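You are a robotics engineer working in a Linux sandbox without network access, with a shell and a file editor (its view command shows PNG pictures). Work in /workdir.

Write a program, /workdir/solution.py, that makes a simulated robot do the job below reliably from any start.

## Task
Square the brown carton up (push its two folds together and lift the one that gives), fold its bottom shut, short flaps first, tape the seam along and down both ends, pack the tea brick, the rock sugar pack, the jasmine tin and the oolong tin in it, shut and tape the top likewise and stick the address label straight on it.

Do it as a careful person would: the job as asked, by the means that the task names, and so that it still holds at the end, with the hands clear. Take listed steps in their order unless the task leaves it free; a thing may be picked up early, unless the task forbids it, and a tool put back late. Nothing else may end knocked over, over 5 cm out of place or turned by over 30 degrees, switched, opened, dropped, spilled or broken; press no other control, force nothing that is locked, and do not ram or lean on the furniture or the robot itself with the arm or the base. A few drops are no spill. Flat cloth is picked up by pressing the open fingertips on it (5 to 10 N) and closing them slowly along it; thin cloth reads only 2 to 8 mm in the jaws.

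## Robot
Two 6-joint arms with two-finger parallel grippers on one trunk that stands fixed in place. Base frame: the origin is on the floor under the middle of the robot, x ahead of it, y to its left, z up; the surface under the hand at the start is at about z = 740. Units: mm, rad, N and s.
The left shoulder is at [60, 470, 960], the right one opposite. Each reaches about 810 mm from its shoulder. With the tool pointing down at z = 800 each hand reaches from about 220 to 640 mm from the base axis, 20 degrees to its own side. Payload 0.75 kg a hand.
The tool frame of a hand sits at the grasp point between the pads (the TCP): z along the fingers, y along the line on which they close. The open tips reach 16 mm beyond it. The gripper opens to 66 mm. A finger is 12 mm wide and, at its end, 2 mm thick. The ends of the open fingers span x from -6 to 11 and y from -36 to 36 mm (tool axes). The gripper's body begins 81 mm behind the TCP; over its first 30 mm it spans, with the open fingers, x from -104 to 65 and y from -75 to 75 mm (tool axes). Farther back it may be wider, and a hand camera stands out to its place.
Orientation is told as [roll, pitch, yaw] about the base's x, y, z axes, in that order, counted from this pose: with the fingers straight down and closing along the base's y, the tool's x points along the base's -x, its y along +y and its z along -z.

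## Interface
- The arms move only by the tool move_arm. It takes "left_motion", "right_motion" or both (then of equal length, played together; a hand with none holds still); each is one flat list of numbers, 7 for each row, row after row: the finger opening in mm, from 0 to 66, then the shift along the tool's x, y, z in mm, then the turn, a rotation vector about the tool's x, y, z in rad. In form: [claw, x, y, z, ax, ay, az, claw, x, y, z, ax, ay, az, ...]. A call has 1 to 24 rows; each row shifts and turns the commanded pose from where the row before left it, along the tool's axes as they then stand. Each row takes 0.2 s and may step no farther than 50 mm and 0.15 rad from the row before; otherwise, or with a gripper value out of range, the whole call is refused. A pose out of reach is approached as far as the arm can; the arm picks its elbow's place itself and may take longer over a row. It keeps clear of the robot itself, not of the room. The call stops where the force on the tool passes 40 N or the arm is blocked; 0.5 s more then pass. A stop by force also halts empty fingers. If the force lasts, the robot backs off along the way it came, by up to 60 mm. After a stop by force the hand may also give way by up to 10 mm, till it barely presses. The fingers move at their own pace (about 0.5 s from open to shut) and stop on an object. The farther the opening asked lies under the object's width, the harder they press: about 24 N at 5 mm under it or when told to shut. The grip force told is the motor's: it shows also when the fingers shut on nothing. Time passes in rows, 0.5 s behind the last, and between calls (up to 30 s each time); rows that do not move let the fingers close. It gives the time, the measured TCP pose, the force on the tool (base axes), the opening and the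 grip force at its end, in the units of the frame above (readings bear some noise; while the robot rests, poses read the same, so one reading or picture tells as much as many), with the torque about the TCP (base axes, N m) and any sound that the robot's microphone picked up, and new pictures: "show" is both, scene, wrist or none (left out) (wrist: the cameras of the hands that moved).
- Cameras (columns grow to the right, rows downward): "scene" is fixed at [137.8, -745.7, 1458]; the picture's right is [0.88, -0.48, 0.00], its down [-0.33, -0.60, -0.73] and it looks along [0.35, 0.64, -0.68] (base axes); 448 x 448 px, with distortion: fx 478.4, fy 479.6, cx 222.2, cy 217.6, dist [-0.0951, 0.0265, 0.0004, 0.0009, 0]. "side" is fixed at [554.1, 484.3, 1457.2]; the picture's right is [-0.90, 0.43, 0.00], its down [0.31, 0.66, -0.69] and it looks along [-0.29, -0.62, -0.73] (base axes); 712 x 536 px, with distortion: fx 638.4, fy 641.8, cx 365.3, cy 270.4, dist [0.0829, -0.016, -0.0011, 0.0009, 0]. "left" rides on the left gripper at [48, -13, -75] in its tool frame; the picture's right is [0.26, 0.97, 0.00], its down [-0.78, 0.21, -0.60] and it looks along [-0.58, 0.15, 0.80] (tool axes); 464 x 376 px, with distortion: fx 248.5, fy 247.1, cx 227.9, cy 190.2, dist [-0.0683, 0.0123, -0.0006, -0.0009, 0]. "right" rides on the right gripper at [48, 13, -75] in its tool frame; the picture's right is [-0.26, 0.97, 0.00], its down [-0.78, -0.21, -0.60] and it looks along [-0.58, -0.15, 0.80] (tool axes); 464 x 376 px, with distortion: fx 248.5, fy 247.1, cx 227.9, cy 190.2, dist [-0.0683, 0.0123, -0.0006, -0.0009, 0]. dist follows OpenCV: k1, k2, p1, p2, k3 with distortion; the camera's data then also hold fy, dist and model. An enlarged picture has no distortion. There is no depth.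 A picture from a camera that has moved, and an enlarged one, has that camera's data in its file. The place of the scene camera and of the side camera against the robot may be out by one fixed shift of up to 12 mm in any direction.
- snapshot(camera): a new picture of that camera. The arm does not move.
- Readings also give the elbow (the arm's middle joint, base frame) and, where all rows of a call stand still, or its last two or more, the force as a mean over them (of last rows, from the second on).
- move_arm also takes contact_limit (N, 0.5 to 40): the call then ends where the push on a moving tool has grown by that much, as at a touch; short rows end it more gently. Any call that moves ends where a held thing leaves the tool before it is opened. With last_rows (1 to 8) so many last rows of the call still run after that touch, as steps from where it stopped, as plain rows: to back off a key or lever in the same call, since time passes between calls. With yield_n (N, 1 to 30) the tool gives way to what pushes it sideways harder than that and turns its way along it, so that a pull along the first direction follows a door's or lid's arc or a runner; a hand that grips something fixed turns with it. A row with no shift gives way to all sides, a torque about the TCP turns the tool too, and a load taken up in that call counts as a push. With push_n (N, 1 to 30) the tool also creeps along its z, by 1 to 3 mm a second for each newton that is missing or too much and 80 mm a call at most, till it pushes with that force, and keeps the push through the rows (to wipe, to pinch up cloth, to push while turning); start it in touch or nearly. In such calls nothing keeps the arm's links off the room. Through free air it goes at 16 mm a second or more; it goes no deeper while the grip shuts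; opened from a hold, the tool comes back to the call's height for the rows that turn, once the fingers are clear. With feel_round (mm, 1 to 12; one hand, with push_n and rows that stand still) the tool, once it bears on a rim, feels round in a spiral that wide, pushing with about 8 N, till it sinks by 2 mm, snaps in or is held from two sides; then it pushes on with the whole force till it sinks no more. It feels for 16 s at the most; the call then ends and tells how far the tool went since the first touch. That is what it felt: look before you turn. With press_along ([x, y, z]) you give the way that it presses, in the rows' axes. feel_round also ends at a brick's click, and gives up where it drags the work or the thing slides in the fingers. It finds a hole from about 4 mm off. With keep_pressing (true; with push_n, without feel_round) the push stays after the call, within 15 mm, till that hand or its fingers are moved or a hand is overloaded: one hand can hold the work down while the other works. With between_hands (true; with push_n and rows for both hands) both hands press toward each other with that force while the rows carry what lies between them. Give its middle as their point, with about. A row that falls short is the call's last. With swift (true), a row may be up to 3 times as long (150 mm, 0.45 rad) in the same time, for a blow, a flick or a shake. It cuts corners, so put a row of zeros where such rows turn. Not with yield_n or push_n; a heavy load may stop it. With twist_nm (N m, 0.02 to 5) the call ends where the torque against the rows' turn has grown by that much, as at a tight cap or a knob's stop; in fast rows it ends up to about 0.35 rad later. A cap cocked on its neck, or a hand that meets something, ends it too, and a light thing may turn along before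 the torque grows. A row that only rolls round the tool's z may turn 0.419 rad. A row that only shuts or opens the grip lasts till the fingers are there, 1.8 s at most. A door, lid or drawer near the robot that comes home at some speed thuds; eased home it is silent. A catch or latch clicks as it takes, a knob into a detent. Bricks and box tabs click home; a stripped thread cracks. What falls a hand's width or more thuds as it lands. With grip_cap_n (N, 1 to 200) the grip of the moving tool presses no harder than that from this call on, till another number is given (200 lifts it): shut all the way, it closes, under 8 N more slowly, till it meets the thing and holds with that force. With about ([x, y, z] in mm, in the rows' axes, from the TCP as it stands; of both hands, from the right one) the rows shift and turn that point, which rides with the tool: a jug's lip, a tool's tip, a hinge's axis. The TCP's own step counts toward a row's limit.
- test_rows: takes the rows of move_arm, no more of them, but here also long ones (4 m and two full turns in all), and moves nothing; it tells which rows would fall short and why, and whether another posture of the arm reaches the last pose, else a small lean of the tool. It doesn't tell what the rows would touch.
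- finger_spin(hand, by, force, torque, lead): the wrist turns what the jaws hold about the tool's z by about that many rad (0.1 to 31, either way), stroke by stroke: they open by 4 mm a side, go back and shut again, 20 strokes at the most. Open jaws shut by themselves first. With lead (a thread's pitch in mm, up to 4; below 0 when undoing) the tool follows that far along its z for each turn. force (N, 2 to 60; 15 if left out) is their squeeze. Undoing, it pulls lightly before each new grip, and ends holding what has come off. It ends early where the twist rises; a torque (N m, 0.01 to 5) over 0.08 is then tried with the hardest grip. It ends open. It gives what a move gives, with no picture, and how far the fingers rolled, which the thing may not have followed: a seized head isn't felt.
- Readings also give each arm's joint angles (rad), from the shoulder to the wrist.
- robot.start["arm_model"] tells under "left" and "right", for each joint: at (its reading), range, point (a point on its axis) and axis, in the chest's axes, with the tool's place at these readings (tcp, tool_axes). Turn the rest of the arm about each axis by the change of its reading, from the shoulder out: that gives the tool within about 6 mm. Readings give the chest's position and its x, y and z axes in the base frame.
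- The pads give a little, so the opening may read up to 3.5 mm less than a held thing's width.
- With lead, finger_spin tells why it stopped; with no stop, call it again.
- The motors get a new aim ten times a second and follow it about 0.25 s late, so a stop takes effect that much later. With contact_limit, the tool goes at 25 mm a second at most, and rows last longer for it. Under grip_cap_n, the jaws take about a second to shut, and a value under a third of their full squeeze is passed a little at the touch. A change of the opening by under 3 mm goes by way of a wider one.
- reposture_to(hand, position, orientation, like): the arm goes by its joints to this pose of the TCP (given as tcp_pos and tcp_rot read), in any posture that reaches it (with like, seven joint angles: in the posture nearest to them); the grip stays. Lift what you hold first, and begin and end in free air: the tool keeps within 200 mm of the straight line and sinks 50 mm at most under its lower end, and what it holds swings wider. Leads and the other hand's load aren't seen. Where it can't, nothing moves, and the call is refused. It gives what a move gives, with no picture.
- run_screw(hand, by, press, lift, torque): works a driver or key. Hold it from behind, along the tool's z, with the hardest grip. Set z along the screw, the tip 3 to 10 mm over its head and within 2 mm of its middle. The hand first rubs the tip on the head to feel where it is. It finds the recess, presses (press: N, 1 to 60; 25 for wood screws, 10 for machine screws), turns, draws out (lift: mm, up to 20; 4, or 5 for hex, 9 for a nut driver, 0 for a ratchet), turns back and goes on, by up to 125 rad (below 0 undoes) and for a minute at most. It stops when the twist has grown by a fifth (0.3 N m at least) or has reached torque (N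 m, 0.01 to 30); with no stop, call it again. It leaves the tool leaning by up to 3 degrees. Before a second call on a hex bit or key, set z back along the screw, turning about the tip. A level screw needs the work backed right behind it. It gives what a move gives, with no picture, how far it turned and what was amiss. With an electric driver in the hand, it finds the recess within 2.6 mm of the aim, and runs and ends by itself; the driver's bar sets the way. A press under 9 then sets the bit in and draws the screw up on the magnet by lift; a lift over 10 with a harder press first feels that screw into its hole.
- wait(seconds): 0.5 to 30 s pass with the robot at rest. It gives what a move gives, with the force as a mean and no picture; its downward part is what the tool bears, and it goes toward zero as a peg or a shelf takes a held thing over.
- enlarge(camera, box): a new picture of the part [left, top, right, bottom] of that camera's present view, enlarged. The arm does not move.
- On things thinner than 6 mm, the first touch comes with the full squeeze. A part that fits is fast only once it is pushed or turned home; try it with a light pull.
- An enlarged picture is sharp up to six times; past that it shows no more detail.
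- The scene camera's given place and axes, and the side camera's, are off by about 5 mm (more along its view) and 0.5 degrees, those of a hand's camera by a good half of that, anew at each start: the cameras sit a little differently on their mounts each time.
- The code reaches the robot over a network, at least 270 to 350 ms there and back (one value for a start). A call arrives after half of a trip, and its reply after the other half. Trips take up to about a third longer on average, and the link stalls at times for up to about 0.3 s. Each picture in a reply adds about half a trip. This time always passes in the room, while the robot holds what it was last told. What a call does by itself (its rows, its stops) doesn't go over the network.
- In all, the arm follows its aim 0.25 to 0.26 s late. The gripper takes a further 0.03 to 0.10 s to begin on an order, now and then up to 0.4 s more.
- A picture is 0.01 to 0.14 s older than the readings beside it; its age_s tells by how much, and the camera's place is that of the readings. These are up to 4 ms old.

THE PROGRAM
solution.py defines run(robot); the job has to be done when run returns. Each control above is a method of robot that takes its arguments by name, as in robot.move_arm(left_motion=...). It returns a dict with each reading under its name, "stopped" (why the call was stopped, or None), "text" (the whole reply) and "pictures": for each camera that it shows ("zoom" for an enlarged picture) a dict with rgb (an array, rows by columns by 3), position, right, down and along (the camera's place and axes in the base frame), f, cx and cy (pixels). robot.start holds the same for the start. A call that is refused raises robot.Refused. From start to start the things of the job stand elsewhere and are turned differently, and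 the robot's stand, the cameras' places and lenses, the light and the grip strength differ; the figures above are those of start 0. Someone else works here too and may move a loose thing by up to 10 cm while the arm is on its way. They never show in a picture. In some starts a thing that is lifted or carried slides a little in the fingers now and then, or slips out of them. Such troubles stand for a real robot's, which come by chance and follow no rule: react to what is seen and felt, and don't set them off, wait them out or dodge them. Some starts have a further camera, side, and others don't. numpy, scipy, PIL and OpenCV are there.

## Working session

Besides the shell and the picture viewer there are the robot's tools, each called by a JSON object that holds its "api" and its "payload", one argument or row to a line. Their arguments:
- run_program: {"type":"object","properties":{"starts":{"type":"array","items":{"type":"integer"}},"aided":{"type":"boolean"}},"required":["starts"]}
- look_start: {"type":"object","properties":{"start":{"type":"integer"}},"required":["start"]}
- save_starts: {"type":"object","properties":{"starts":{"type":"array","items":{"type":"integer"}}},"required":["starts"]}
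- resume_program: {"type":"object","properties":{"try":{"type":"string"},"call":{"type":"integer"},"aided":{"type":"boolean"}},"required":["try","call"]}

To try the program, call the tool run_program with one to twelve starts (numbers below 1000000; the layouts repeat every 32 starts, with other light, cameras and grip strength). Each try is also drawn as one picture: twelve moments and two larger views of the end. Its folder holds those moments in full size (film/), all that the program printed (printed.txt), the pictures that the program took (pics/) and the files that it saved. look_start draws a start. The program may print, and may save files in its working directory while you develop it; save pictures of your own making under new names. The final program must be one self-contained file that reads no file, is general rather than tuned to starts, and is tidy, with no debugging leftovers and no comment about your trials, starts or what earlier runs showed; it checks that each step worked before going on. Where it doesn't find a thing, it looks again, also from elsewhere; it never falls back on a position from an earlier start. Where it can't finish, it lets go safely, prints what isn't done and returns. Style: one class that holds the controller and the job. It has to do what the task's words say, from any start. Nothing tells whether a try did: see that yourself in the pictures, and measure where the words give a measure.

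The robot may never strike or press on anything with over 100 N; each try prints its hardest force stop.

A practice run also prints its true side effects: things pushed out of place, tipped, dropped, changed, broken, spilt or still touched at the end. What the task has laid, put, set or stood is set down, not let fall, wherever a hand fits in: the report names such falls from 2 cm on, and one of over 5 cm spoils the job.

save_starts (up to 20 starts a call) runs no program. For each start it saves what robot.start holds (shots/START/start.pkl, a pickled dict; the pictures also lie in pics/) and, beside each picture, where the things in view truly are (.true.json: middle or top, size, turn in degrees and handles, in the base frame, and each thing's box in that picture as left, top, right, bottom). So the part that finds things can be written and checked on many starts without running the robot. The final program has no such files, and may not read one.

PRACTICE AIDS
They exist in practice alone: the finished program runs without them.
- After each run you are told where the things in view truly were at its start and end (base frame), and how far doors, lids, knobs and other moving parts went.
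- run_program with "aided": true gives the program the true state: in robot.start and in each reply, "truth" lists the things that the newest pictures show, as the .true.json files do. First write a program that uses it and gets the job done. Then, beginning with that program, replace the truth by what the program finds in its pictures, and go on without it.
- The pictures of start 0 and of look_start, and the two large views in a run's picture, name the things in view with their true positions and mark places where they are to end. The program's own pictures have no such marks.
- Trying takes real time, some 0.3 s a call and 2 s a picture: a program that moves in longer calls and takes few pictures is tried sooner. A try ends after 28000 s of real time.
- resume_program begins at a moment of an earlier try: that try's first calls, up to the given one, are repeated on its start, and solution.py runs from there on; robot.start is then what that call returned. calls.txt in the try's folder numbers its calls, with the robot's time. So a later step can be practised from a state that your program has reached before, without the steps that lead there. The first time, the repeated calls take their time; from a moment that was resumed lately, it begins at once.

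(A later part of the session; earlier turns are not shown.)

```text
truly, at the start (base frame, mm): brown carton middle [329.0, -176.0, 742.0], turned -82.0 degrees; tea brick middle [452.0, 102.0, 753.0], turned -82.0 degrees; brown carton inside top [285.0, -183.0, 823.0], turned -82.0 degrees; rock sugar pack middle [323.0, 239.0, 758.0], turned -155.0 degrees; jasmine tin middle [337.0, 111.0, 760.0], turned -50.0 degrees; oolong tin middle [432.0, 274.0, 760.0], turned 175.0 degrees; address label middle [639.0, 60.0, 815.0], turned -67.0 degrees; brown carton left wall middle [325.0, -146.0, 748.0], turned to 2.0 degrees (shut 90.0, open 0.0); brown carton left bottom flap middle [239.0, -159.0, 748.0], turned to 0.0 degrees (shut 90.0, open 0.0); brown carton left top flap middle [412.0, -134.0, 748.0], turned to 0.0 degrees (shut 90.0, open 0.0); brown carton front bottom flap middle [239.0, -189.0, 742.0], turned to 0.0 degrees (shut 90.0, open 0.0); brown carton front top flap middle [420.0, -163.0, 742.0], turned to 0.0 degrees (shut 90.0, open 0.0); brown carton back wall middle [352.0, -335.0, 751.0], turned to 178.0 degrees (shut 90.0, open 0.0); brown carton back bottom flap middle [261.0, -347.0, 751.0], turned to 0.0 degrees (shut 90.0, open 0.0); brown carton back top flap middle [442.0, -322.0, 751.0], turned to 0.0 degrees (shut 90.0, open 0.0); brown carton right wall middle [356.0, -365.0, 745.0], turned to 2.0 degrees (shut 90.0, open 0.0)
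truly, at the end (base frame, mm): brown carton middle [476.0, -178.0, 792.0], turned -70.0 degrees; address label middle [433.0, -195.0, 845.0], turned -160.0 degrees; brown carton right top flap middle [423.0, -273.0, 839.0], turned to 89.9 degrees (shut 90.0, open 0.0); brown carton back top flap middle [360.0, -220.0, 843.0], turned to 89.9 degrees (shut 90.0, open 0.0); brown carton back wall middle [322.0, -234.0, 792.0], turned to 90.1 degrees (shut 90.0, open 0.0); brown carton right wall middle [436.0, -311.0, 792.0], turned to 89.9 degrees (shut 90.0, open 0.0); brown carton front top flap middle [437.0, -192.0, 843.0], turned to 90.2 degrees (shut 90.0, open 0.0); brown carton left top flap middle [374.0, -139.0, 839.0], turned to 89.9 degrees (shut 90.0, open 0.0); red tape gun middle [432.0, -505.0, 769.0], turned 5.0 degrees; brown carton left wall middle [361.0, -101.0, 792.0], turned to 89.9 degrees (shut 90.0, open 0.0)
truly, parts that move: brown carton left wall turns from 90 (shut) to 0 (open) degrees: 2 at the start, 2 to 135 on the way, 89.9 at the end; brown carton left bottom flap turns from 90 (shut) to 0 (open) degrees: 0 at the start, 0 to 114.9 on the way, 89.7 at the end; brown carton left top flap turns from 90 (shut) to 0 (open) degrees: 0 at the start, 0 to 114.8 on the way, 89.9 at the end; brown carton front bottom flap turns from 90 (shut) to 0 (open) degrees: 0 at the start, -0.6 to 90.3 on the way, 90 at the end; brown carton front top flap turns from 90 (shut) to 0 (open) degrees: 0 at the start, -2.3 to 90.3 on the way, 90.2 at the end; brown carton back wall turns from 90 (shut) to 0 (open) degrees: 178 at the start, 45 to 178 on the way, 90.1 at the end; brown carton back bottom flap turns from 90 (shut) to 0 (open) degrees: 0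 at the start, -3 to 90.3 on the way, 90 at the end; brown carton back top flap turns from 90 (shut) to 0 (open) degrees: 0 at the start, 0 to 90.3 on the way, 89.9 at the end
73 Once more, as the fold did not come up.
done 701 calls, cpu 111

start 43: the program ran to its end; ended at 1465 s after 708 calls; force stops 0; side effects: none; picture: runs/107_start43/film.png
truly, at the start (base frame, mm): brown carton middle [423.0, -149.0, 742.0], turned -83.0 degrees; tea brick middle [452.0, 99.0, 753.0], turned -3.0 degrees; brown carton inside top [378.0, -155.0, 823.0], turned -83.0 degrees; rock sugar pack middle [312.0, 19.0, 758.0], turned 30.0 degrees; jasmine tin middle [305.0, 114.0, 760.0], turned 83.0 degrees; oolong tin middle [347.0, 218.0, 760.0], turned -131.0 degrees; address label middle [539.0, 222.0, 815.0], turned -69.0 degrees; brown carton left wall middle [419.0, -119.0, 748.0], turned to 2.0 degrees (shut 90.0, open 0.0); brown carton left bottom flap middle [332.0, -130.0, 748.0], turned to 0.0 degrees (shut 90.0, open 0.0); brown carton front bottom flap middle [332.0, -160.0, 742.0], turned to 0.0 degrees (shut 90.0, open 0.0); brown carton left top flap middle [506.0, -109.0, 748.0], turned to 0.0 degrees (shut 90.0, open 0.0); brown carton front top flap middle [513.0, -138.0, 742.0], turned to 0.0 degrees (shut 90.0, open 0.0); brown carton back wall middle [442.0, -308.0, 751.0], turned to 178.0 degrees (shut 90.0, open 0.0); brown carton back bottom flap middle [351.0, -319.0, 751.0], turned to 0.0 degrees (shut 90.0, open 0.0); brown carton right wall middle [445.0, -338.0, 745.0], turned to 2.0 degrees (shut 90.0, open 0.0); brown carton right bottom flap middle [359.0, -348.0, 745.0], turned to -0.0 degrees (shut 90.0,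 open 0.0)
truly, at the end (base frame, mm): brown carton middle [480.0, -182.0, 792.0], turned -71.0 degrees; address label middle [437.0, -196.0, 845.0], turned -161.0 degrees; brown carton back top flap middle [364.0, -223.0, 843.0], turned to 89.8 degrees (shut 90.0, open 0.0); brown carton right top flap middle [427.0, -276.0, 839.0], turned to 90.0 degrees (shut 90.0, open 0.0); brown carton back wall middle [326.0, -236.0, 792.0], turned to 90.1 degrees (shut 90.0, open 0.0); brown carton right wall middle [440.0, -315.0, 792.0], turned to 89.9 degrees (shut 90.0, open 0.0); brown carton front top flap middle [442.0, -195.0, 843.0], turned to 90.2 degrees (shut 90.0, open 0.0); brown carton left top flap middle [379.0, -142.0, 839.0], turned to 90.0 degrees (shut 90.0, open 0.0); brown carton left wall middle [366.0, -104.0, 792.0], turned to 89.9 degrees (shut 90.0, open 0.0); label feeder middle [570.0, 233.0, 777.0], turned -69.0 degrees; red tape gun middle [460.0, -585.0, 769.0], turned -6.0 degrees
truly, parts that move: brown carton left wall turns from 90 (shut) to 0 (open) degrees: 2 at the start, 2 to 135 on the way, 89.9 at the end; brown carton left bottom flap turns from 90 (shut) to 0 (open) degrees: 0 at the start, 0 to 119.3 on the way, 89.7 at the end; brown carton front bottom flap turns from 90 (shut) to 0 (open) degrees: 0 at the start, -3.1 to 90.3 on the way, 90 at the end; brown carton left top flap turns from 90 (shut) to 0 (open) degrees: 0 at the start, 0 to 117 on the way, 90 at the end; brown carton front top flap turns from 90 (shut) to 0 (open) degrees: 0 at the start, -2.4 to 90.3 on the way, 90.2 at the end; brown carton back wall turns from 90 (shut) to 0 (open) degrees: 178 at the start, 45 to 178 on the way, 90.1 at the end; brown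 carton back bottom flap turns from 90 (shut) to 0 (open) degrees: 0 at the start, -3.3 to 90.3 on the way, 90 at the end; brown carton right wall turns from 90 (shut) to 0 (open) degrees: 2 at the start, 2 to 135 on the way, 89.9 at the end
210 Once more, as the arm stopped: stopped in row 18 (right hand): the held thing left the tool; the commanded pose is now the measured one.
225 Once more, as the tape gun has been moved.
done 708 calls, cpu 126

start 47: the program ran to its end; ended at 1374 s after 649 calls; force stops 0; side effects: none; picture: runs/107_start47/film.png
truly, at the start (base frame, mm): brown carton middle [420.0, -140.0, 742.0], turned -90.0 degrees; tea brick middle [515.0, 237.0, 753.0], turned 79.0 degrees; brown carton inside top [375.0, -140.0, 823.0], turned -90.0 degrees; rock sugar pack middle [400.0, 146.0, 758.0], turned -27.0 degrees; jasmine tin middle [307.0, 41.0, 760.0], turned 6.0 degrees; oolong tin middle [393.0, 234.0, 760.0], turned 179.0 degrees; address label middle [583.0, 110.0, 815.0], turned -90.0 degrees; brown carton left bottom flap middle [333.0, -110.0, 748.0], turned to 0.0 degrees (shut 90.0, open 0.0); brown carton front bottom flap middle [329.0, -140.0, 742.0], turned to 0.0 degrees (shut 90.0, open 0.0); brown carton left wall middle [420.0, -110.0, 748.0], turned to 2.0 degrees (shut 90.0, open 0.0); brown carton back bottom flap middle [329.0, -300.0, 751.0], turned to 0.0 degrees (shut 90.0, open 0.0); label feeder middle [616.0, 110.0, 777.0], turned -90.0 degrees; brown carton left top flap middle [507.0, -110.0, 748.0], turned to 0.0 degrees (shut 90.0, open 0.0); brown carton back wall middle [420.0, -300.0, 751.0], turned to 178.0 degrees (shut 90.0, open 0.0); brown carton front top flap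 middle [511.0, -140.0, 742.0], turned to 0.0 degrees (shut 90.0, open 0.0); brown carton right bottom flap middle [333.0, -330.0, 745.0], turned to -0.0 degrees (shut 90.0, open 0.0)
truly, at the end (base frame, mm): brown carton middle [476.0, -180.0, 792.0], turned -71.0 degrees; address label middle [433.0, -196.0, 845.0], turned -161.0 degrees; brown carton back top flap middle [360.0, -220.0, 843.0], turned to 90.0 degrees (shut 90.0, open 0.0); brown carton right top flap middle [423.0, -274.0, 839.0], turned to 90.0 degrees (shut 90.0, open 0.0); brown carton back wall middle [321.0, -234.0, 792.0], turned to 89.8 degrees (shut 90.0, open 0.0); brown carton right wall middle [436.0, -313.0, 792.0], turned to 90.2 degrees (shut 90.0, open 0.0); brown carton front top flap middle [438.0, -194.0, 843.0], turned to 90.3 degrees (shut 90.0, open 0.0); brown carton left top flap middle [375.0, -140.0, 839.0], turned to 90.0 degrees (shut 90.0, open 0.0); red tape gun middle [452.0, -545.0, 769.0], turned 9.0 degrees; brown carton left wall middle [362.0, -101.0, 792.0], turned to 90.2 degrees (shut 90.0, open 0.0); label feeder middle [616.0, 110.0, 777.0], turned -90.0 degrees
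truly, parts that move: brown carton left bottom flap turns from 90 (shut) to 0 (open) degrees: 0 at the start, 0 to 113 on the way, 89.7 at the end; brown carton front bottom flap turns from 90 (shut) to 0 (open) degrees: 0 at the start, -1.4 to 90.3 on the way, 90 at the end; brown carton left wall turns from 90 (shut) to 0 (open) degrees: 2 at the start, 2 to 135 on the way, 90.2 at the end; brown carton back bottom flap turns from 90 (shut) to 0 (open) degrees: 0 at the start, -2.3 to 90.3 on the way, 90 at the end; brown carton left top flap turns from 90 (shut) to 0 (open) degrees: 0 at the start, 0 to 118 on the way, 90 at the end; brown carton back wall turns from 90 (shut) to 0 (open) degrees: 178 at the start, 45 to 178 on the way, 89.8 at the end; brown carton front top flap turns from 90 (shut) to 0 (open) degrees: 0 at the start, -2.1 to 90.3 on the way, 90.3 at the end; brown carton right bottom flap turns from 90 (shut) to 0 (open) degrees: -0 at the start, -0 to 106.9 on the way, 89.7 at the end
done 649 calls, cpu 112

start 49: the program ran to its end; ended at 1481 s after 723 calls; force stops 0; side effects: none; picture: runs/107_start49/film.png
truly, at the start (base frame, mm): brown carton middle [420.0, -158.0, 742.0], turned -90.0 degrees; tea brick middle [618.0, -106.0, 753.0], turned -179.0 degrees; brown carton inside top [375.0, -158.0, 823.0], turned -90.0 degrees; rock sugar pack middle [492.0, 159.0, 758.0], turned -133.0 degrees; jasmine tin middle [327.0, 5.0, 760.0], turned 39.0 degrees; oolong tin middle [386.0, 195.0, 760.0], turned -13.0 degrees; address label middle [633.0, 60.0, 815.0], turned -90.0 degrees; brown carton back wall middle [419.0, -318.0, 751.0], turned to 178.0 degrees (shut 90.0, open 0.0); brown carton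 back top flap middle [510.0, -318.0, 751.0], turned to 0.0 degrees (shut 90.0, open 0.0); brown carton right wall middle [419.0, -348.0, 745.0], turned to 2.0 degrees (shut 90.0, open 0.0); brown carton back bottom flap middle [328.0, -318.0, 751.0], turned to 0.0 degrees (shut 90.0, open 0.0); brown carton left wall middle [420.0, -128.0, 748.0], turned to 2.0 degrees (shut 90.0, open 0.0); brown carton right top flap middle [506.0, -348.0, 745.0], turned to -0.0 degrees (shut 90.0, open 0.0); brown carton front top flap middle [511.0, -158.0, 742.0], turned to 0.0 degrees (shut 90.0, open 0.0); brown carton left top flap middle [507.0, -128.0, 748.0], turned to 0.0 degrees (shut 90.0, open 0.0); brown carton right bottom flap middle [332.0, -348.0, 745.0], turned to -0.0 degrees (shut 90.0, open 0.0)
truly, at the end (base frame, mm): brown carton middle [481.0, -176.0, 792.0], turned -69.0 degrees; address label middle [439.0, -190.0, 845.0], turned -159.0 degrees; brown carton back top flap middle [366.0, -220.0, 843.0], turned to 89.8 degrees (shut 90.0, open 0.0); brown carton right top flap middle [429.0, -272.0, 839.0], turned to 90.0 degrees (shut 90.0, open 0.0); brown carton back wall middle [328.0, -234.0, 792.0], turned to 90.2 degrees (shut 90.0, open 0.0); brown carton right wall middle [444.0, -310.0, 792.0], turned to 89.8 degrees (shut 90.0, open 0.0); brown carton front top flap middle [443.0, -191.0, 843.0], turned to 90.3 degrees (shut 90.0, open 0.0); brown carton left top flap middle [380.0, -139.0, 839.0], turned to 90.0 degrees (shut 90.0, open 0.0); brown carton left wall middle [365.0, -100.0, 792.0], turned to 89.8 degrees (shut 90.0, open 0.0)
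truly, parts that move: brown carton back wall turns from 90 (shut) to 0 (open) degrees: 178 at the start, 45 to 178 on the way, 90.2 at the end; brown carton back top flap turns from 90 (shut) to 0 (open) degrees: 0 at the start, -0.2 to 90.3 on the way, 89.8 at the end; brown carton right wall turns from 90 (shut) to 0 (open) degrees: 2 at the start, 2 to 135 on the way, 89.8 at the end; brown carton back bottom flap turns from 90 (shut) to 0 (open) degrees: 0 at the start, -4.1 to 90.3 on the way, 90 at the end; brown carton left wall turns from 90 (shut) to 0 (open) degrees: 2 at the start, 2 to 135 on the way, 89.8 at the end; brown carton right top flap turns from 90 (shut) to 0 (open) degrees: -0 at the start, -0 to 103.5 on the way, 90 at the end; brown carton front top flap turns from 90 (shut) to 0 (open) degrees: 0 at the start, -2.1 to 90.3 on the way, 90.3 at the end; brown carton left top flap turns from 90 (shut) to 0 (open) degrees: 0 at the start, 0 to 118.4 on the way, 90 at the end
done 723 calls, cpu 110

start 51: the program ran to its end; ended at 1521 s after 705 calls; force stops 0; side effects: none; picture: runs/107_start51/film.png
truly, at the start (base frame, mm): brown carton middle [445.0, -93.0, 742.0], turned -94.0 degrees; tea brick middle [476.0, 274.0, 753.0], turned -180.0 degrees; brown carton inside top [400.0, -90.0, 823.0], turned -94.0 degrees; rock sugar pack middle [491.0, 138.0, 758.0], turned -105.0 degrees; jasmine tin middle [333.0, 107.0, 760.0], turned -166.0 degrees; oolong tin middle [323.0, 239.0, 760.0], turned 93.0 degrees; address label middle [583.0, 160.0, 815.0], turned -90.0 degrees; brown carton back bottom flap middle [343.0, -246.0, 751.0], turned to 0.0 degrees (shut 90.0, open 0.0); brown carton back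 wall middle [434.0, -252.0, 751.0], turned to 178.0 degrees (shut 90.0, open 0.0); brown carton front bottom flap middle [353.0, -87.0, 742.0], turned to 0.0 degrees (shut 90.0, open 0.0); brown carton left bottom flap middle [359.0, -57.0, 748.0], turned to 0.0 degrees (shut 90.0, open 0.0); brown carton left wall middle [447.0, -63.0, 748.0], turned to 2.0 degrees (shut 90.0, open 0.0); brown carton back top flap middle [525.0, -258.0, 751.0], turned to 0.0 degrees (shut 90.0, open 0.0); brown carton front top flap middle [536.0, -99.0, 742.0], turned to 0.0 degrees (shut 90.0, open 0.0); brown carton left top flap middle [534.0, -68.0, 748.0], turned to 0.0 degrees (shut 90.0, open 0.0); label feeder middle [616.0, 160.0, 777.0], turned -90.0 degrees
truly, at the end (base frame, mm): brown carton middle [476.0, -185.0, 792.0], turned -70.0 degrees; address label middle [432.0, -203.0, 845.0], turned -160.0 degrees; brown carton back top flap middle [360.0, -228.0, 843.0], turned to 90.0 degrees (shut 90.0, open 0.0); brown carton right top flap middle [423.0, -280.0, 839.0], turned to 89.9 degrees (shut 90.0, open 0.0); brown carton back wall middle [322.0, -242.0, 792.0], turned to 90.4 degrees (shut 90.0, open 0.0); brown carton right wall middle [437.0, -318.0, 792.0], turned to 89.6 degrees (shut 90.0, open 0.0); brown carton front top flap middle [438.0, -199.0, 843.0], turned to 90.2 degrees (shut 90.0, open 0.0); brown carton left top flap middle [375.0, -146.0, 839.0], turned to 89.9 degrees (shut 90.0, open 0.0); red tape gun middle [451.0, -491.0, 769.0], turned 10.0 degrees; brown carton left wall middle [361.0, -108.0, 792.0], turned to 89.6 degrees (shut 90.0, open 0.0); label feeder middle [616.0, 160.0, 777.0], turned -90.0 degrees
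truly, parts that move: brown carton back bottom flap turns from 90 (shut) to 0 (open) degrees: 0 at the start, -5.3 to 90.3 on the way, 90 at the end; brown carton back wall turns from 90 (shut) to 0 (open) degrees: 178 at the start, 45 to 178 on the way, 90.4 at the end; brown carton front bottom flap turns from 90 (shut) to 0 (open) degrees: 0 at the start, -4.8 to 90.3 on the way, 90 at the end; brown carton left bottom flap turns from 90 (shut) to 0 (open) degrees: 0 at the start, 0 to 119.1 on the way, 89.7 at the end; brown carton left wall turns from 90 (shut) to 0 (open) degrees: 2 at the start, 2 to 135 on the way, 89.6 at the end; brown carton back top flap turns from 90 (shut) to 0 (open) degrees: 0 at the start, -0.2 to 90.3 on the way, 90 at the end; brown carton front top flap turns from 90 (shut) to 0 (open) degrees: 0 at the start, -2.2 to 90.3 on the way, 90.2 at the end; brown carton left top flap turns from 90 (shut) to 0 (open) degrees: 0 at the start, 0 to 117.3 on the way, 89.9 at the end
573 Once more, as the tape broke off.
done 705 calls, cpu 116

start 53: the program ran to its end; ended at 1536 s after 751 calls; force stops 0; side effects: none; picture: runs/107_start53/film.png
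truly, at the start (base frame, mm): brown carton middle [424.0, -116.0, 742.0], turned -83.0 degrees; tea brick middle [480.0, 113.0, 753.0], turned -174.0 degrees; brown carton inside top [379.0, -122.0, 823.0], turned -83.0 degrees; rock sugar pack middle [523.0, 218.0, 758.0], turned -26.0 degrees; jasmine tin middle [414.0, 288.0, 760.0], turned 9.0 degrees; oolong tin middle [353.0, 187.0, 760.0], turned -69.0 degrees; address label middle [639.0, 155.0, 815.0], turned -59.0 degrees; brown carton left bottom flap middle [333.0, -97.0, 748.0], turned to 0.0 degrees (shut 90.0, open 0.0); brown carton front bottom flap middle [333.0, -128.0, 742.0], turned to 0.0 degrees (shut 90.0, open 0.0); brown carton left wall middle [420.0, -86.0, 748.0], turned to 2.0 degrees (shut 90.0, open 0.0); brown carton back bottom flap middle [353.0, -286.0, 751.0], turned to 0.0 degrees (shut 90.0, open 0.0); brown carton back wall middle [444.0, -275.0, 751.0], turned to 178.0 degrees (shut 90.0, open 0.0); brown carton left top flap middle [507.0, -75.0, 748.0], turned to 0.0 degrees (shut 90.0, open 0.0); brown carton right bottom flap middle [361.0, -316.0, 745.0], turned to -0.0 degrees (shut 90.0, open 0.0); brown carton front top flap middle [514.0, -104.0, 742.0], turned to 0.0 degrees (shut 90.0, open 0.0); label feeder middle [667.0, 172.0, 777.0], turned -59.0 degrees
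truly, at the end (base frame, mm): brown carton middle [485.0, -173.0, 792.0], turned -70.0 degrees; address label middle [448.0, -189.0, 845.0], turned -159.0 degrees; brown carton back top flap middle [370.0, -216.0, 843.0], turned to 89.8 degrees (shut 90.0, open 0.0); brown carton right top flap middle [433.0, -268.0, 839.0], turned to 89.9 degrees (shut 90.0, open 0.0); brown carton back wall middle [331.0, -231.0, 792.0], turned to 90.2 degrees (shut 90.0, open 0.0); brown carton right wall middle [447.0, -307.0, 792.0], turned to 89.8 degrees (shut 90.0, open 0.0); brown carton front top flap middle [447.0, -187.0, 843.0], turned to 90.2 degrees (shut 90.0, open 0.0); brown carton left top flap middle [383.0, -135.0, 839.0], turned to 89.9 degrees (shut 90.0, open 0.0); brown carton left wall middle [369.0, -97.0, 792.0], turned to 89.8 degrees (shut 90.0, open 0.0); red tape gun middle [497.0, -480.0, 769.0], turned -4.0 degrees
truly, parts that move: brown carton left bottom flap turns from 90 (shut) to 0 (open) degrees: 0 at the start, 0 to 118.9 on the way, 89.7 at the end; brown carton front bottom flap turns from 90 (shut) to 0 (open) degrees: 0 at the start, -2.4 to 90.3 on the way, 90 at the end; brown carton left wall turns from 90 (shut) to 0 (open) degrees: 2 at the start, 2 to 135 on the way, 89.8 at the end; brown carton back bottom flap turns from 90 (shut) to 0 (open) degrees: 0 at the start, -4.7 to 90.3 on the way, 90 at the end; brown carton back wall turns from 90 (shut) to 0 (open) degrees: 178 at the start, 45 to 178 on the way, 90.2 at the end; brown carton left top flap turns from 90 (shut) to 0 (open) degrees: 0 at the start, 0 to 121 on the way, 89.9 at the end; brown carton right bottom flap turns from 90 (shut) to 0 (open) degrees: -0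 at the start, -0 to 104.3 on the way, 89.7 at the end; brown carton front top flap turns from 90 (shut) to 0 (open) degrees: 0 at the start, -2.2 to 90.3 on the way, 90.2 at the end
done 751 calls, cpu 113

start 55: the program ran to its end; ended at 1440 s after 655 calls; force stops 0; side effects: none; picture: runs/107_start55/film.png
truly, at the start (base frame, mm): brown carton middle [420.0, -190.0, 742.0], turned -90.0 degrees; tea brick middle [431.0, 46.0, 753.0], turned -104.0 degrees; brown carton inside top [375.0, -190.0, 823.0], turned -90.0 degrees; rock sugar pack middle [350.0, 126.0, 758.0], turned -78.0 degrees; jasmine tin middle [329.0, -5.0, 760.0], turned 87.0 degrees; address label middle [583.0, 60.0, 815.0], turned -90.0 degrees; brown carton back wall middle [420.0, -350.0, 751.0], turned to 178.0 degrees (shut 90.0, open 0.0); brown carton back top flap middle [511.0, -350.0, 751.0], turned to 0.0 degrees (shut 90.0, open 0.0); brown carton right wall middle [420.0, -380.0, 745.0], turned to 2.0 degrees (shut 90.0, open 0.0); brown carton right top flap middle [507.0, -380.0, 745.0], turned to -0.0 degrees (shut 90.0, open 0.0); brown carton back bottom flap middle [329.0, -350.0, 751.0], turned to 0.0 degrees (shut 90.0, open 0.0); brown carton front top flap middle [511.0, -190.0, 742.0], turned to 0.0 degrees (shut 90.0, open 0.0); brown carton right bottom flap middle [333.0, -380.0, 745.0], turned to -0.0 degrees (shut 90.0, open 0.0); brown carton left wall middle [420.0, -160.0, 748.0], turned to 2.0 degrees (shut 90.0, open 0.0); brown carton left top flap middle [507.0, -160.0, 748.0], turned to 0.0 degrees (shut 90.0, open 0.0); brown carton front bottom flap middle [329.0, -190.0, 742.0], turned to 0.0 degrees (shut 90.0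, open 0.0)
truly, at the end (base frame, mm): brown carton middle [493.0, -199.0, 792.0], turned -70.0 degrees; address label middle [451.0, -217.0, 845.0], turned -160.0 degrees; brown carton back top flap middle [377.0, -240.0, 843.0], turned to 89.9 degrees (shut 90.0, open 0.0); brown carton right top flap middle [440.0, -294.0, 839.0], turned to 90.0 degrees (shut 90.0, open 0.0); brown carton back wall middle [339.0, -254.0, 792.0], turned to 90.0 degrees (shut 90.0, open 0.0); brown carton right wall middle [453.0, -332.0, 792.0], turned to 90.0 degrees (shut 90.0, open 0.0); brown carton front top flap middle [455.0, -213.0, 843.0], turned to 90.3 degrees (shut 90.0, open 0.0); brown carton left top flap middle [392.0, -160.0, 839.0], turned to 90.0 degrees (shut 90.0, open 0.0); red tape gun middle [446.0, -597.0, 769.0], turned 10.0 degrees; brown carton left wall middle [378.0, -121.0, 792.0], turned to 90.0 degrees (shut 90.0, open 0.0); label feeder middle [616.0, 60.0, 777.0], turned -90.0 degrees
truly, parts that move: brown carton back wall turns from 90 (shut) to 0 (open) degrees: 178 at the start, 45 to 178 on the way, 90 at the end; brown carton back top flap turns from 90 (shut) to 0 (open) degrees: 0 at the start, 0 to 90.3 on the way, 89.9 at the end; brown carton right wall turns from 90 (shut) to 0 (open) degrees: 2 at the start, 2 to 135 on the way, 90 at the end; brown carton right top flap turns from 90 (shut) to 0 (open) degrees: -0 at the start, -0 to 102.2 on the way, 90 at the end; brown carton back bottom flap turns from 90 (shut) to 0 (open) degrees: 0 at the start, -2.1 to 90.3 on the way, 90 at the end; brown carton front top flap turns from 90 (shut) to 0 (open) degrees: 0 at the start, -2.2 to 90.3 on the way, 90.3 at the end; brown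 carton right bottom flap turns from 90 (shut) to 0 (open) degrees: -0 at the start, -0 to 104.9 on the way, 89.7 at the end; brown carton left wall turns from 90 (shut) to 0 (open) degrees: 2 at the start, 2 to 135 on the way, 90 at the end
done 655 calls, cpu 110

start 5: the program ran to its end; ended at 847 s after 374 calls; force stops 0; side effects: none; picture: runs/107_start5/film.png
truly, at the start (base frame, mm): brown carton middle [463.0, -113.0, 742.0], turned -91.0 degrees; tea brick middle [404.0, 112.0, 753.0], turned 110.0 degrees; brown carton inside top [418.0, -113.0, 823.0], turned -91.0 degrees; rock sugar pack middle [493.0, 223.0, 758.0], turned -88.0 degrees; jasmine tin middle [306.0, 56.0, 760.0], turned 52.0 degrees; oolong tin middle [340.0, 227.0, 760.0], turned 83.0 degrees; address label middle [585.0, 110.0, 815.0], turned -83.0 degrees; brown carton left bottom flap middle [376.0, -82.0, 748.0], turned to 0.0 degrees (shut 90.0, open 0.0); brown carton front bottom flap middle [372.0, -112.0, 742.0], turned to 0.0 degrees (shut 90.0, open 0.0); brown carton back bottom flap middle [370.0, -272.0, 751.0], turned to 0.0 degrees (shut 90.0, open 0.0); brown carton left wall middle [463.0, -83.0, 748.0], turned to 2.0 degrees (shut 90.0, open 0.0); brown carton right bottom flap middle [374.0, -302.0, 745.0], turned to -0.0 degrees (shut 90.0, open 0.0); brown carton back wall middle [462.0, -273.0, 751.0], turned to 178.0 degrees (shut 90.0, open 0.0); brown carton right wall middle [461.0, -303.0, 745.0], turned to 2.0 degrees (shut 90.0, open 0.0); brown carton left top flap middle [551.0, -84.0, 748.0], turned to 0.0 degrees (shut 90.0, open 0.0); brown carton front top flap middle [554.0, -114.0, 742.0], turned to 0.0 degrees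 (shut 90.0, open 0.0)
truly, at the end (base frame, mm): brown carton middle [320.0, -196.0, 871.0], turned -71.0 degrees; tea brick middle [404.0, 112.0, 753.0], turned 110.0 degrees; brown carton inside top [397.0, -169.0, 916.0], turned -71.0 degrees; rock sugar pack middle [493.0, 223.0, 758.0], turned -88.0 degrees; jasmine tin middle [306.0, 56.0, 760.0], turned 52.0 degrees; oolong tin middle [340.0, 227.0, 760.0], turned 83.0 degrees; address label middle [585.0, 110.0, 815.0], turned -83.0 degrees; red tape gun middle [448.0, -714.0, 789.0], turned 73.0 degrees; brown carton left bottom flap middle [373.0, -102.0, 920.0], turned to 87.3 degrees (shut 90.0, open 0.0); brown carton left wall middle [360.0, -63.0, 871.0], turned to 89.9 degrees (shut 90.0, open 0.0); brown carton back bottom flap middle [444.0, -152.0, 947.0], turned to 52.2 degrees (shut 90.0, open 0.0); brown carton front bottom flap middle [350.0, -185.0, 947.0], turned to 52.3 degrees (shut 90.0, open 0.0); brown carton left top flap middle [360.0, -63.0, 784.0], turned to 0.0 degrees (shut 90.0, open 0.0); brown carton back wall middle [474.0, -142.0, 871.0], turned to 90.1 degrees (shut 90.0, open 0.0); brown carton right wall middle [434.0, -274.0, 871.0], turned to 89.9 degrees (shut 90.0, open 0.0); brown carton right top flap middle [434.0, -275.0, 784.0], turned to 0.0 degrees (shut 90.0, open 0.0)
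truly, parts that move: brown carton left bottom flap turns from 90 (shut) to 0 (open) degrees: 0 at the start, 0 to 112.4 on the way, 87.3 at the end; brown carton front bottom flap turns from 90 (shut) to 0 (open) degrees: 0 at the start, 0 to 90.3 on the way, 52.3 at the end; brown carton back bottom flap turns from 90 (shut) to 0 (open) degrees: 0 at the start, -2.6 to 90.3 on the way, 52.2 at the end; brown carton left wall turns from 90 (shut) to 0 (open) degrees: 2 at the start, 2 to 135 on the way, 89.9 at the end; brown carton right bottom flap turns from 90 (shut) to 0 (open) degrees: -0 at the start, -0 to 104.7 on the way, 87.3 at the end; brown carton back wall turns from 90 (shut) to 0 (open) degrees: 178 at the start, 45 to 178 on the way, 90.1 at the end; brown carton right wall turns from 90 (shut) to 0 (open) degrees: 2 at the start, 2 to 135 on the way, 89.9 at the end; brown carton left top flap turns from 90 (shut) to 0 (open) degrees: 0 at the start, 0 to 0 on the way, 0 at the end
done 144 calls, cpu 46
172 !! fell 9 (array([ 457., -723.,  769.]), 78.0, 0) [[454.0, -818.0, 769.0]] None
197 !! ok 9 (array([ 529., -498.,  769.]), 28.0, 0) [[454.0, -557.0, 769.0]] [ 461.8 -559.3   28.7]
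219 !! fell 15 (array([ 504., -623.,  789.]), 39.0, 90) [[431.0, -683.0, 772.0]] None
232 Once more, as the tape gun has been moved.
246 Once more, as the tape gun has been moved.
294 !! ok 15 (array([ 538., -498.,  769.]), 27.0, 0) [[463.0, -556.0, 769.0]] [ 461.8 -559.3   28.7]
320 !! fell 12 (array([ 449., -711.,  789.]), 73.0, 90) [[423.0, -800.0, 772.0]] None
336 Once more, as the tape gun has been moved.
347 Once more, as the tape gun has been moved.
358 Once more, as the tape gun has been moved.
370 !! drop 12 the tape gun has been moved

start 20: the program ran to its end; ended at 1111 s after 465 calls; force stops 0; side effects: none; picture: runs/107_start20/film.png
truly, at the start (base frame, mm): tea brick middle [459.0, 28.0, 753.0], turned 38.0 degrees; brown carton inside top [494.0, -162.0, 823.0], turned -119.0 degrees; rock sugar pack middle [338.0, 165.0, 758.0], turned -128.0 degrees; jasmine tin middle [342.0, -2.0, 760.0], turned -118.0 degrees; oolong tin middle [432.0, 221.0, 760.0], turned 81.0 degrees; address label middle [606.0, 90.0, 815.0], turned -127.0 degrees; brown carton back bottom flap middle [376.0, -279.0, 751.0], turned to 0.0 degrees (shut 90.0, open 0.0); brown carton front bottom flap middle [453.0, -140.0, 742.0], turned to 0.0 degrees (shut 90.0, open 0.0); brown carton left bottom flap middle [471.0, -115.0, 748.0], turned to 0.0 degrees (shut 90.0, open 0.0); brown carton right bottom flap middle [364.0, -308.0, 745.0], turned to -0.0 degrees (shut 90.0, open 0.0); brown carton back wall middle [456.0, -324.0, 751.0], turned to 178.0 degrees (shut 90.0, open 0.0); brown carton left wall middle [548.0, -157.0, 748.0], turned to 2.0 degrees (shut 90.0, open 0.0); brown carton right wall middle [441.0, -350.0, 745.0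], turned to 2.0 degrees (shut 90.0, open 0.0); brown carton back top flap middle [535.0, -368.0, 751.0], turned to 0.0 degrees (shut 90.0, open 0.0); brown carton front top flap middle [613.0, -228.0, 742.0], turned to 0.0 degrees (shut 90.0, open 0.0); brown carton left top flap middle [624.0, -200.0, 748.0], turned to 0.0 degrees (shut 90.0, open 0.0)
truly, at the end (base frame, mm): brown carton middle [308.0, -165.0, 871.0], turned -75.0 degrees; tea brick middle [459.0, 28.0, 753.0], turned 38.0 degrees; brown carton inside top [387.0, -144.0, 916.0], turned -75.0 degrees; rock sugar pack middle [338.0, 165.0, 758.0], turned -128.0 degrees; jasmine tin middle [345.0, 9.0, 760.0], turned -118.0 degrees; oolong tin middle [432.0, 221.0, 760.0], turned 81.0 degrees; address label middle [606.0, 90.0, 815.0], turned -127.0 degrees; red tape gun middle [489.0, -599.0, 769.0], turned -29.0 degrees; brown carton left bottom flap middle [369.0, -75.0, 920.0], turned to 87.3 degrees (shut 90.0, open 0.0); brown carton left wall middle [359.0, -36.0, 871.0], turned to 89.9 degrees (shut 90.0, open 0.0); brown carton back bottom flap middle [436.0, -131.0, 947.0], turned to 52.2 degrees (shut 90.0, open 0.0); brown carton front bottom flap middle [339.0, -157.0, 947.0], turned to 52.2 degrees (shut 90.0, open 0.0); brown carton right wall middle [416.0, -252.0, 871.0], turned to 89.9 degrees (shut 90.0, open 0.0); brown carton left top flap middle [359.0, -36.0, 784.0], turned to 0.0 degrees (shut 90.0, open 0.0); brown carton back wall middle [467.0, -123.0, 871.0], turned to 90.1 degrees (shut 90.0, open 0.0); brown carton right top flap middle [416.0, -251.0, 784.0], turned to 1.5 degrees (shut 90.0, open 0.0)
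truly, parts that move: brown carton back bottom flap turns from 90 (shut) to 0 (open) degrees: 0 at the start, -2.4 to 90.3 on the way, 52.2 at the end; brown carton front bottom flap turns from 90 (shut) to 0 (open) degrees: 0 at the start, 0 to 90.3 on the way, 52.2 at the end; brown carton left bottom flap turns from 90 (shut) to 0 (open) degrees: 0 at the start, 0 to 119.3 on the way, 87.3 at the end; brown carton right bottom flap turns from 90 (shut) to 0 (open) degrees: -0 at the start, -0 to 107.3 on the way, 87.3 at the end; brown carton back wall turns from 90 (shut) to 0 (open) degrees: 178 at the start, 45 to 178 on the way, 90.1 at the end; brown carton left wall turns from 90 (shut) to 0 (open) degrees: 2 at the start, 2 to 135 on the way, 89.9 at the end; brown carton right wall turns from 90 (shut) to 0 (open) degrees: 2 at the start, 2 to 135 on the way, 89.9 at the end; brown carton back top flap turns from 90 (shut) to 0 (open) degrees: 0 at the start, -1 to 1.4 on the way, 1.3 at the end
done 153 calls, cpu 45
175 !! fell 15 (array([ 493., -662.,  789.]), 56.0, 90) [[440.0, -740.0, 772.0]] None
203 !! ok 15 (array([ 502., -602.,  769.]), -11.0, 0) [[407.0, -602.0, 769.0]] [ 414.8 -584.9  348.1]
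225 !! fell 16 (array([ 540., -493.,  827.]), 61.0, 90) [[517.0, -536.0, 908.0]] None
256 !! ok 16 (array([ 503., -579.,  769.]), -14.0, 0) [[408.0, -573.0, 769.0]] [ 414.8 -584.9  348.1]
284 !! fell 11 (array([ 422., -744.,  789.]), 78.0, 90) [[402.0, -836.0, 772.0]] None
313 !! ok 11 (array([ 501., -599.,  769.]), -8.0, 0) [[406.0, -604.0, 769.0]] [ 414.8 -584.9  348.1]
335 !! fell 17 (array([ 507., -444.,  827.]), 87.0, 90) [[504.0, -493.0, 908.0]] None
364 !! ok 17 (array([ 503., -607.,  769.]), -9.0, 0) [[408.0, -609.0, 769.0]] [ 414.8 -584.9  348.1]
389 !! fell 14 (array([ 495., -658.,  789.]), 52.0, 90) [[437.0, -731.0, 772.0]] None
419 !! ok 14 (array([ 505., -602.,  769.]), -7.0, 0) [[410.0, -608.0, 769.0]] [ 414.8 -584.9  348.1]
442 !! fell 19 (array([ 550., -353.,  789.]), 178.0, 90) [[643.0, -357.0, 772.0]] None
465 !! ok 19 (array([ 489., -599.,  769.]), -29.0, 0) [[399.0, -569.0, 769.0]] [ 414.8 -584.9  348.1]
```

```bash
cd /workdir; ls runs | tail -20; wc -l src/*.py; cat build.sh
```

```text
106_start20
106_start22
106_start28
106_start3
106_start31
106_start5
106_start7
106_start9
107_start20
107_start36
107_start38
107_start40
107_start42
107_start43
107_start47
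107_start49
107_start5
107_start51
107_start53
107_start55
   259 src/a_base.py
   410 src/b_vision.py
   608 src/c_control.py
   204 src/d_square.py
    94 src/e_shut.py
   378 src/f_tape.py
    61 src/g_turn.py
   205 src/h_pack.py
    98 src/i_label.py
    29 src/x_job.py
     4 src/y_run.py
   183 src/z_dev.py
  2533 total
#!/bin/bash
# build.sh [tail.py] : with a tail builds the dev version
cd /workdir
if [ -n "$1" ]; then cat src/[a-x]_*.py src/z_dev.py "$1" > solution.py; echo "DEADLINE = $(( $(date +%s) + 60 * ${2:-50} ))" >> solution.py; else cat src/[a-y]_*.py > solution.py; fi
python3 -c "import ast;ast.parse(open('solution.py').read())"
```

```bash
cd /workdir; for s in 36 38 40 42 43 47 49 51 53 55; do echo "== $s"; grep -iE "in carton|taped|not done|could not|again|moved" runs/107_start$s/log.txt | cut -c1-160 | head -14; done
```

```text
== 36
   taped [1 1 1 1 1 1 1 1 1 1 1 1 1 1 1]
   in carton {'tea brick': 131, 'rock sugar pack': 100, 'jasmine tin': 75, 'oolong tin': 4}
   in carton {'tea brick': 109, 'rock sugar pack': 96, 'jasmine tin': 73, 'oolong tin': 5}
   in carton {'tea brick': 149, 'rock sugar pack': 110, 'jasmine tin': 79, 'oolong tin': 21}
   in carton {'tea brick': 125, 'rock sugar pack': 106, 'jasmine tin': 73, 'oolong tin': 29}
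   taped [1 1 1 1 1 1 1 1 1 1 1 1 1 1 1]
== 38
   taped [1 1 1 1 1 1 1 1 1 1 1 1 1 1 1]
   in carton {'tea brick': 120, 'rock sugar pack': 95, 'jasmine tin': 74, 'oolong tin': 21}
   in carton {'tea brick': 86, 'rock sugar pack': 92, 'jasmine tin': 72, 'oolong tin': 30}
   taped [1 1 1 1 1 1 1 1 1 1 1 1 1 1 1]
== 40
   taped [1 1 1 1 1 1 1 1 1 1 1 1 1 1 1]
   in carton {'tea brick': 109, 'rock sugar pack': 90, 'jasmine tin': 75, 'oolong tin': 49}
   in carton {'tea brick': 133, 'rock sugar pack': 133, 'jasmine tin': 69, 'oolong tin': 54}
   taped [1 1 1 1 1 1 1 1 1 1 1 1 1 1 1]
== 42
   taped [1 1 1 1 1 1 1 1 1 1 1 1 1 1 1]
   in carton {'tea brick': 132, 'rock sugar pack': 109, 'jasmine tin': 74, 'oolong tin': 32}
   in carton {'tea brick': 142, 'rock sugar pack': 135, 'jasmine tin': 69, 'oolong tin': 34}
   taped [1 1 1 1 1 1 1 1 1 1 1 1 1 1 1]
== 43
Once more, as the tape gun has been moved.
   taped [1 1 1 1 1 1 1 1 1 1 1 1 1 1 1]
   in carton {'tea brick': 116, 'rock sugar pack': 85, 'jasmine tin': 85, 'oolong tin': 41}
   in carton {'tea brick': 164, 'rock sugar pack': 116, 'jasmine tin': 86, 'oolong tin': 16}
   taped [1 1 1 1 1 1 1 1 1 1 1 1 1 1 1]
== 47
   taped [1 1 1 1 1 1 1 1 1 1 1 1 1 1 1]
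   in carton {'tea brick': 132, 'rock sugar pack': 93, 'jasmine tin': 78, 'oolong tin': 41}
   in carton {'tea brick': 167, 'rock sugar pack': 103, 'jasmine tin': 74, 'oolong tin': 26}
   taped [1 1 1 1 1 1 1 1 1 1 1 1 1 1 1]
== 49
   taped [1 1 1 1 1 1 1 1 1 1 1 1 1 1 1]
   in carton {'tea brick': 117, 'rock sugar pack': 95, 'jasmine tin': 78, 'oolong tin': 22}
   in carton {'tea brick': 96, 'rock sugar pack': 132, 'jasmine tin': 70, 'oolong tin': 35}
   taped [1 1 1 1 1 1 1 1 1 1 1 1 1 1 1]
== 51
   taped [1 1 1 1 1 1 1 1 1 1 1 1 1 1 1]
   in carton {'tea brick': 123, 'rock sugar pack': 102, 'jasmine tin': 78, 'oolong tin': 39}
   in carton {'tea brick': 146, 'rock sugar pack': 132, 'jasmine tin': 75, 'oolong tin': 48}
   taped [1 1 1 1 1 1 1 1 1 1 1 1 1 1 1]
== 53
   taped [1 1 1 1 1 1 1 1 1 1 1 1 1 1 1]
   in carton {'tea brick': 159, 'rock sugar pack': 111, 'jasmine tin': 72, 'oolong tin': 23}
   in carton {'tea brick': 160, 'rock sugar pack': 120, 'jasmine tin': 72, 'oolong tin': 26}
   taped [1 1 1 1 1 1 1 1 1 1 1 1 1 1 1]
== 55
   taped [1 1 1 1 1 1 1 1 1 1 1 1 1 1 1]
   in carton {'tea brick': 151, 'rock sugar pack': 104, 'jasmine tin': 78, 'oolong tin': 23}
   in carton {'tea brick': 156, 'rock sugar pack': 104, 'jasmine tin': 74, 'oolong tin': 31}
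   taped [1 1 1 1 1 1 1 1 1 1 1 1 1 1 1]
```

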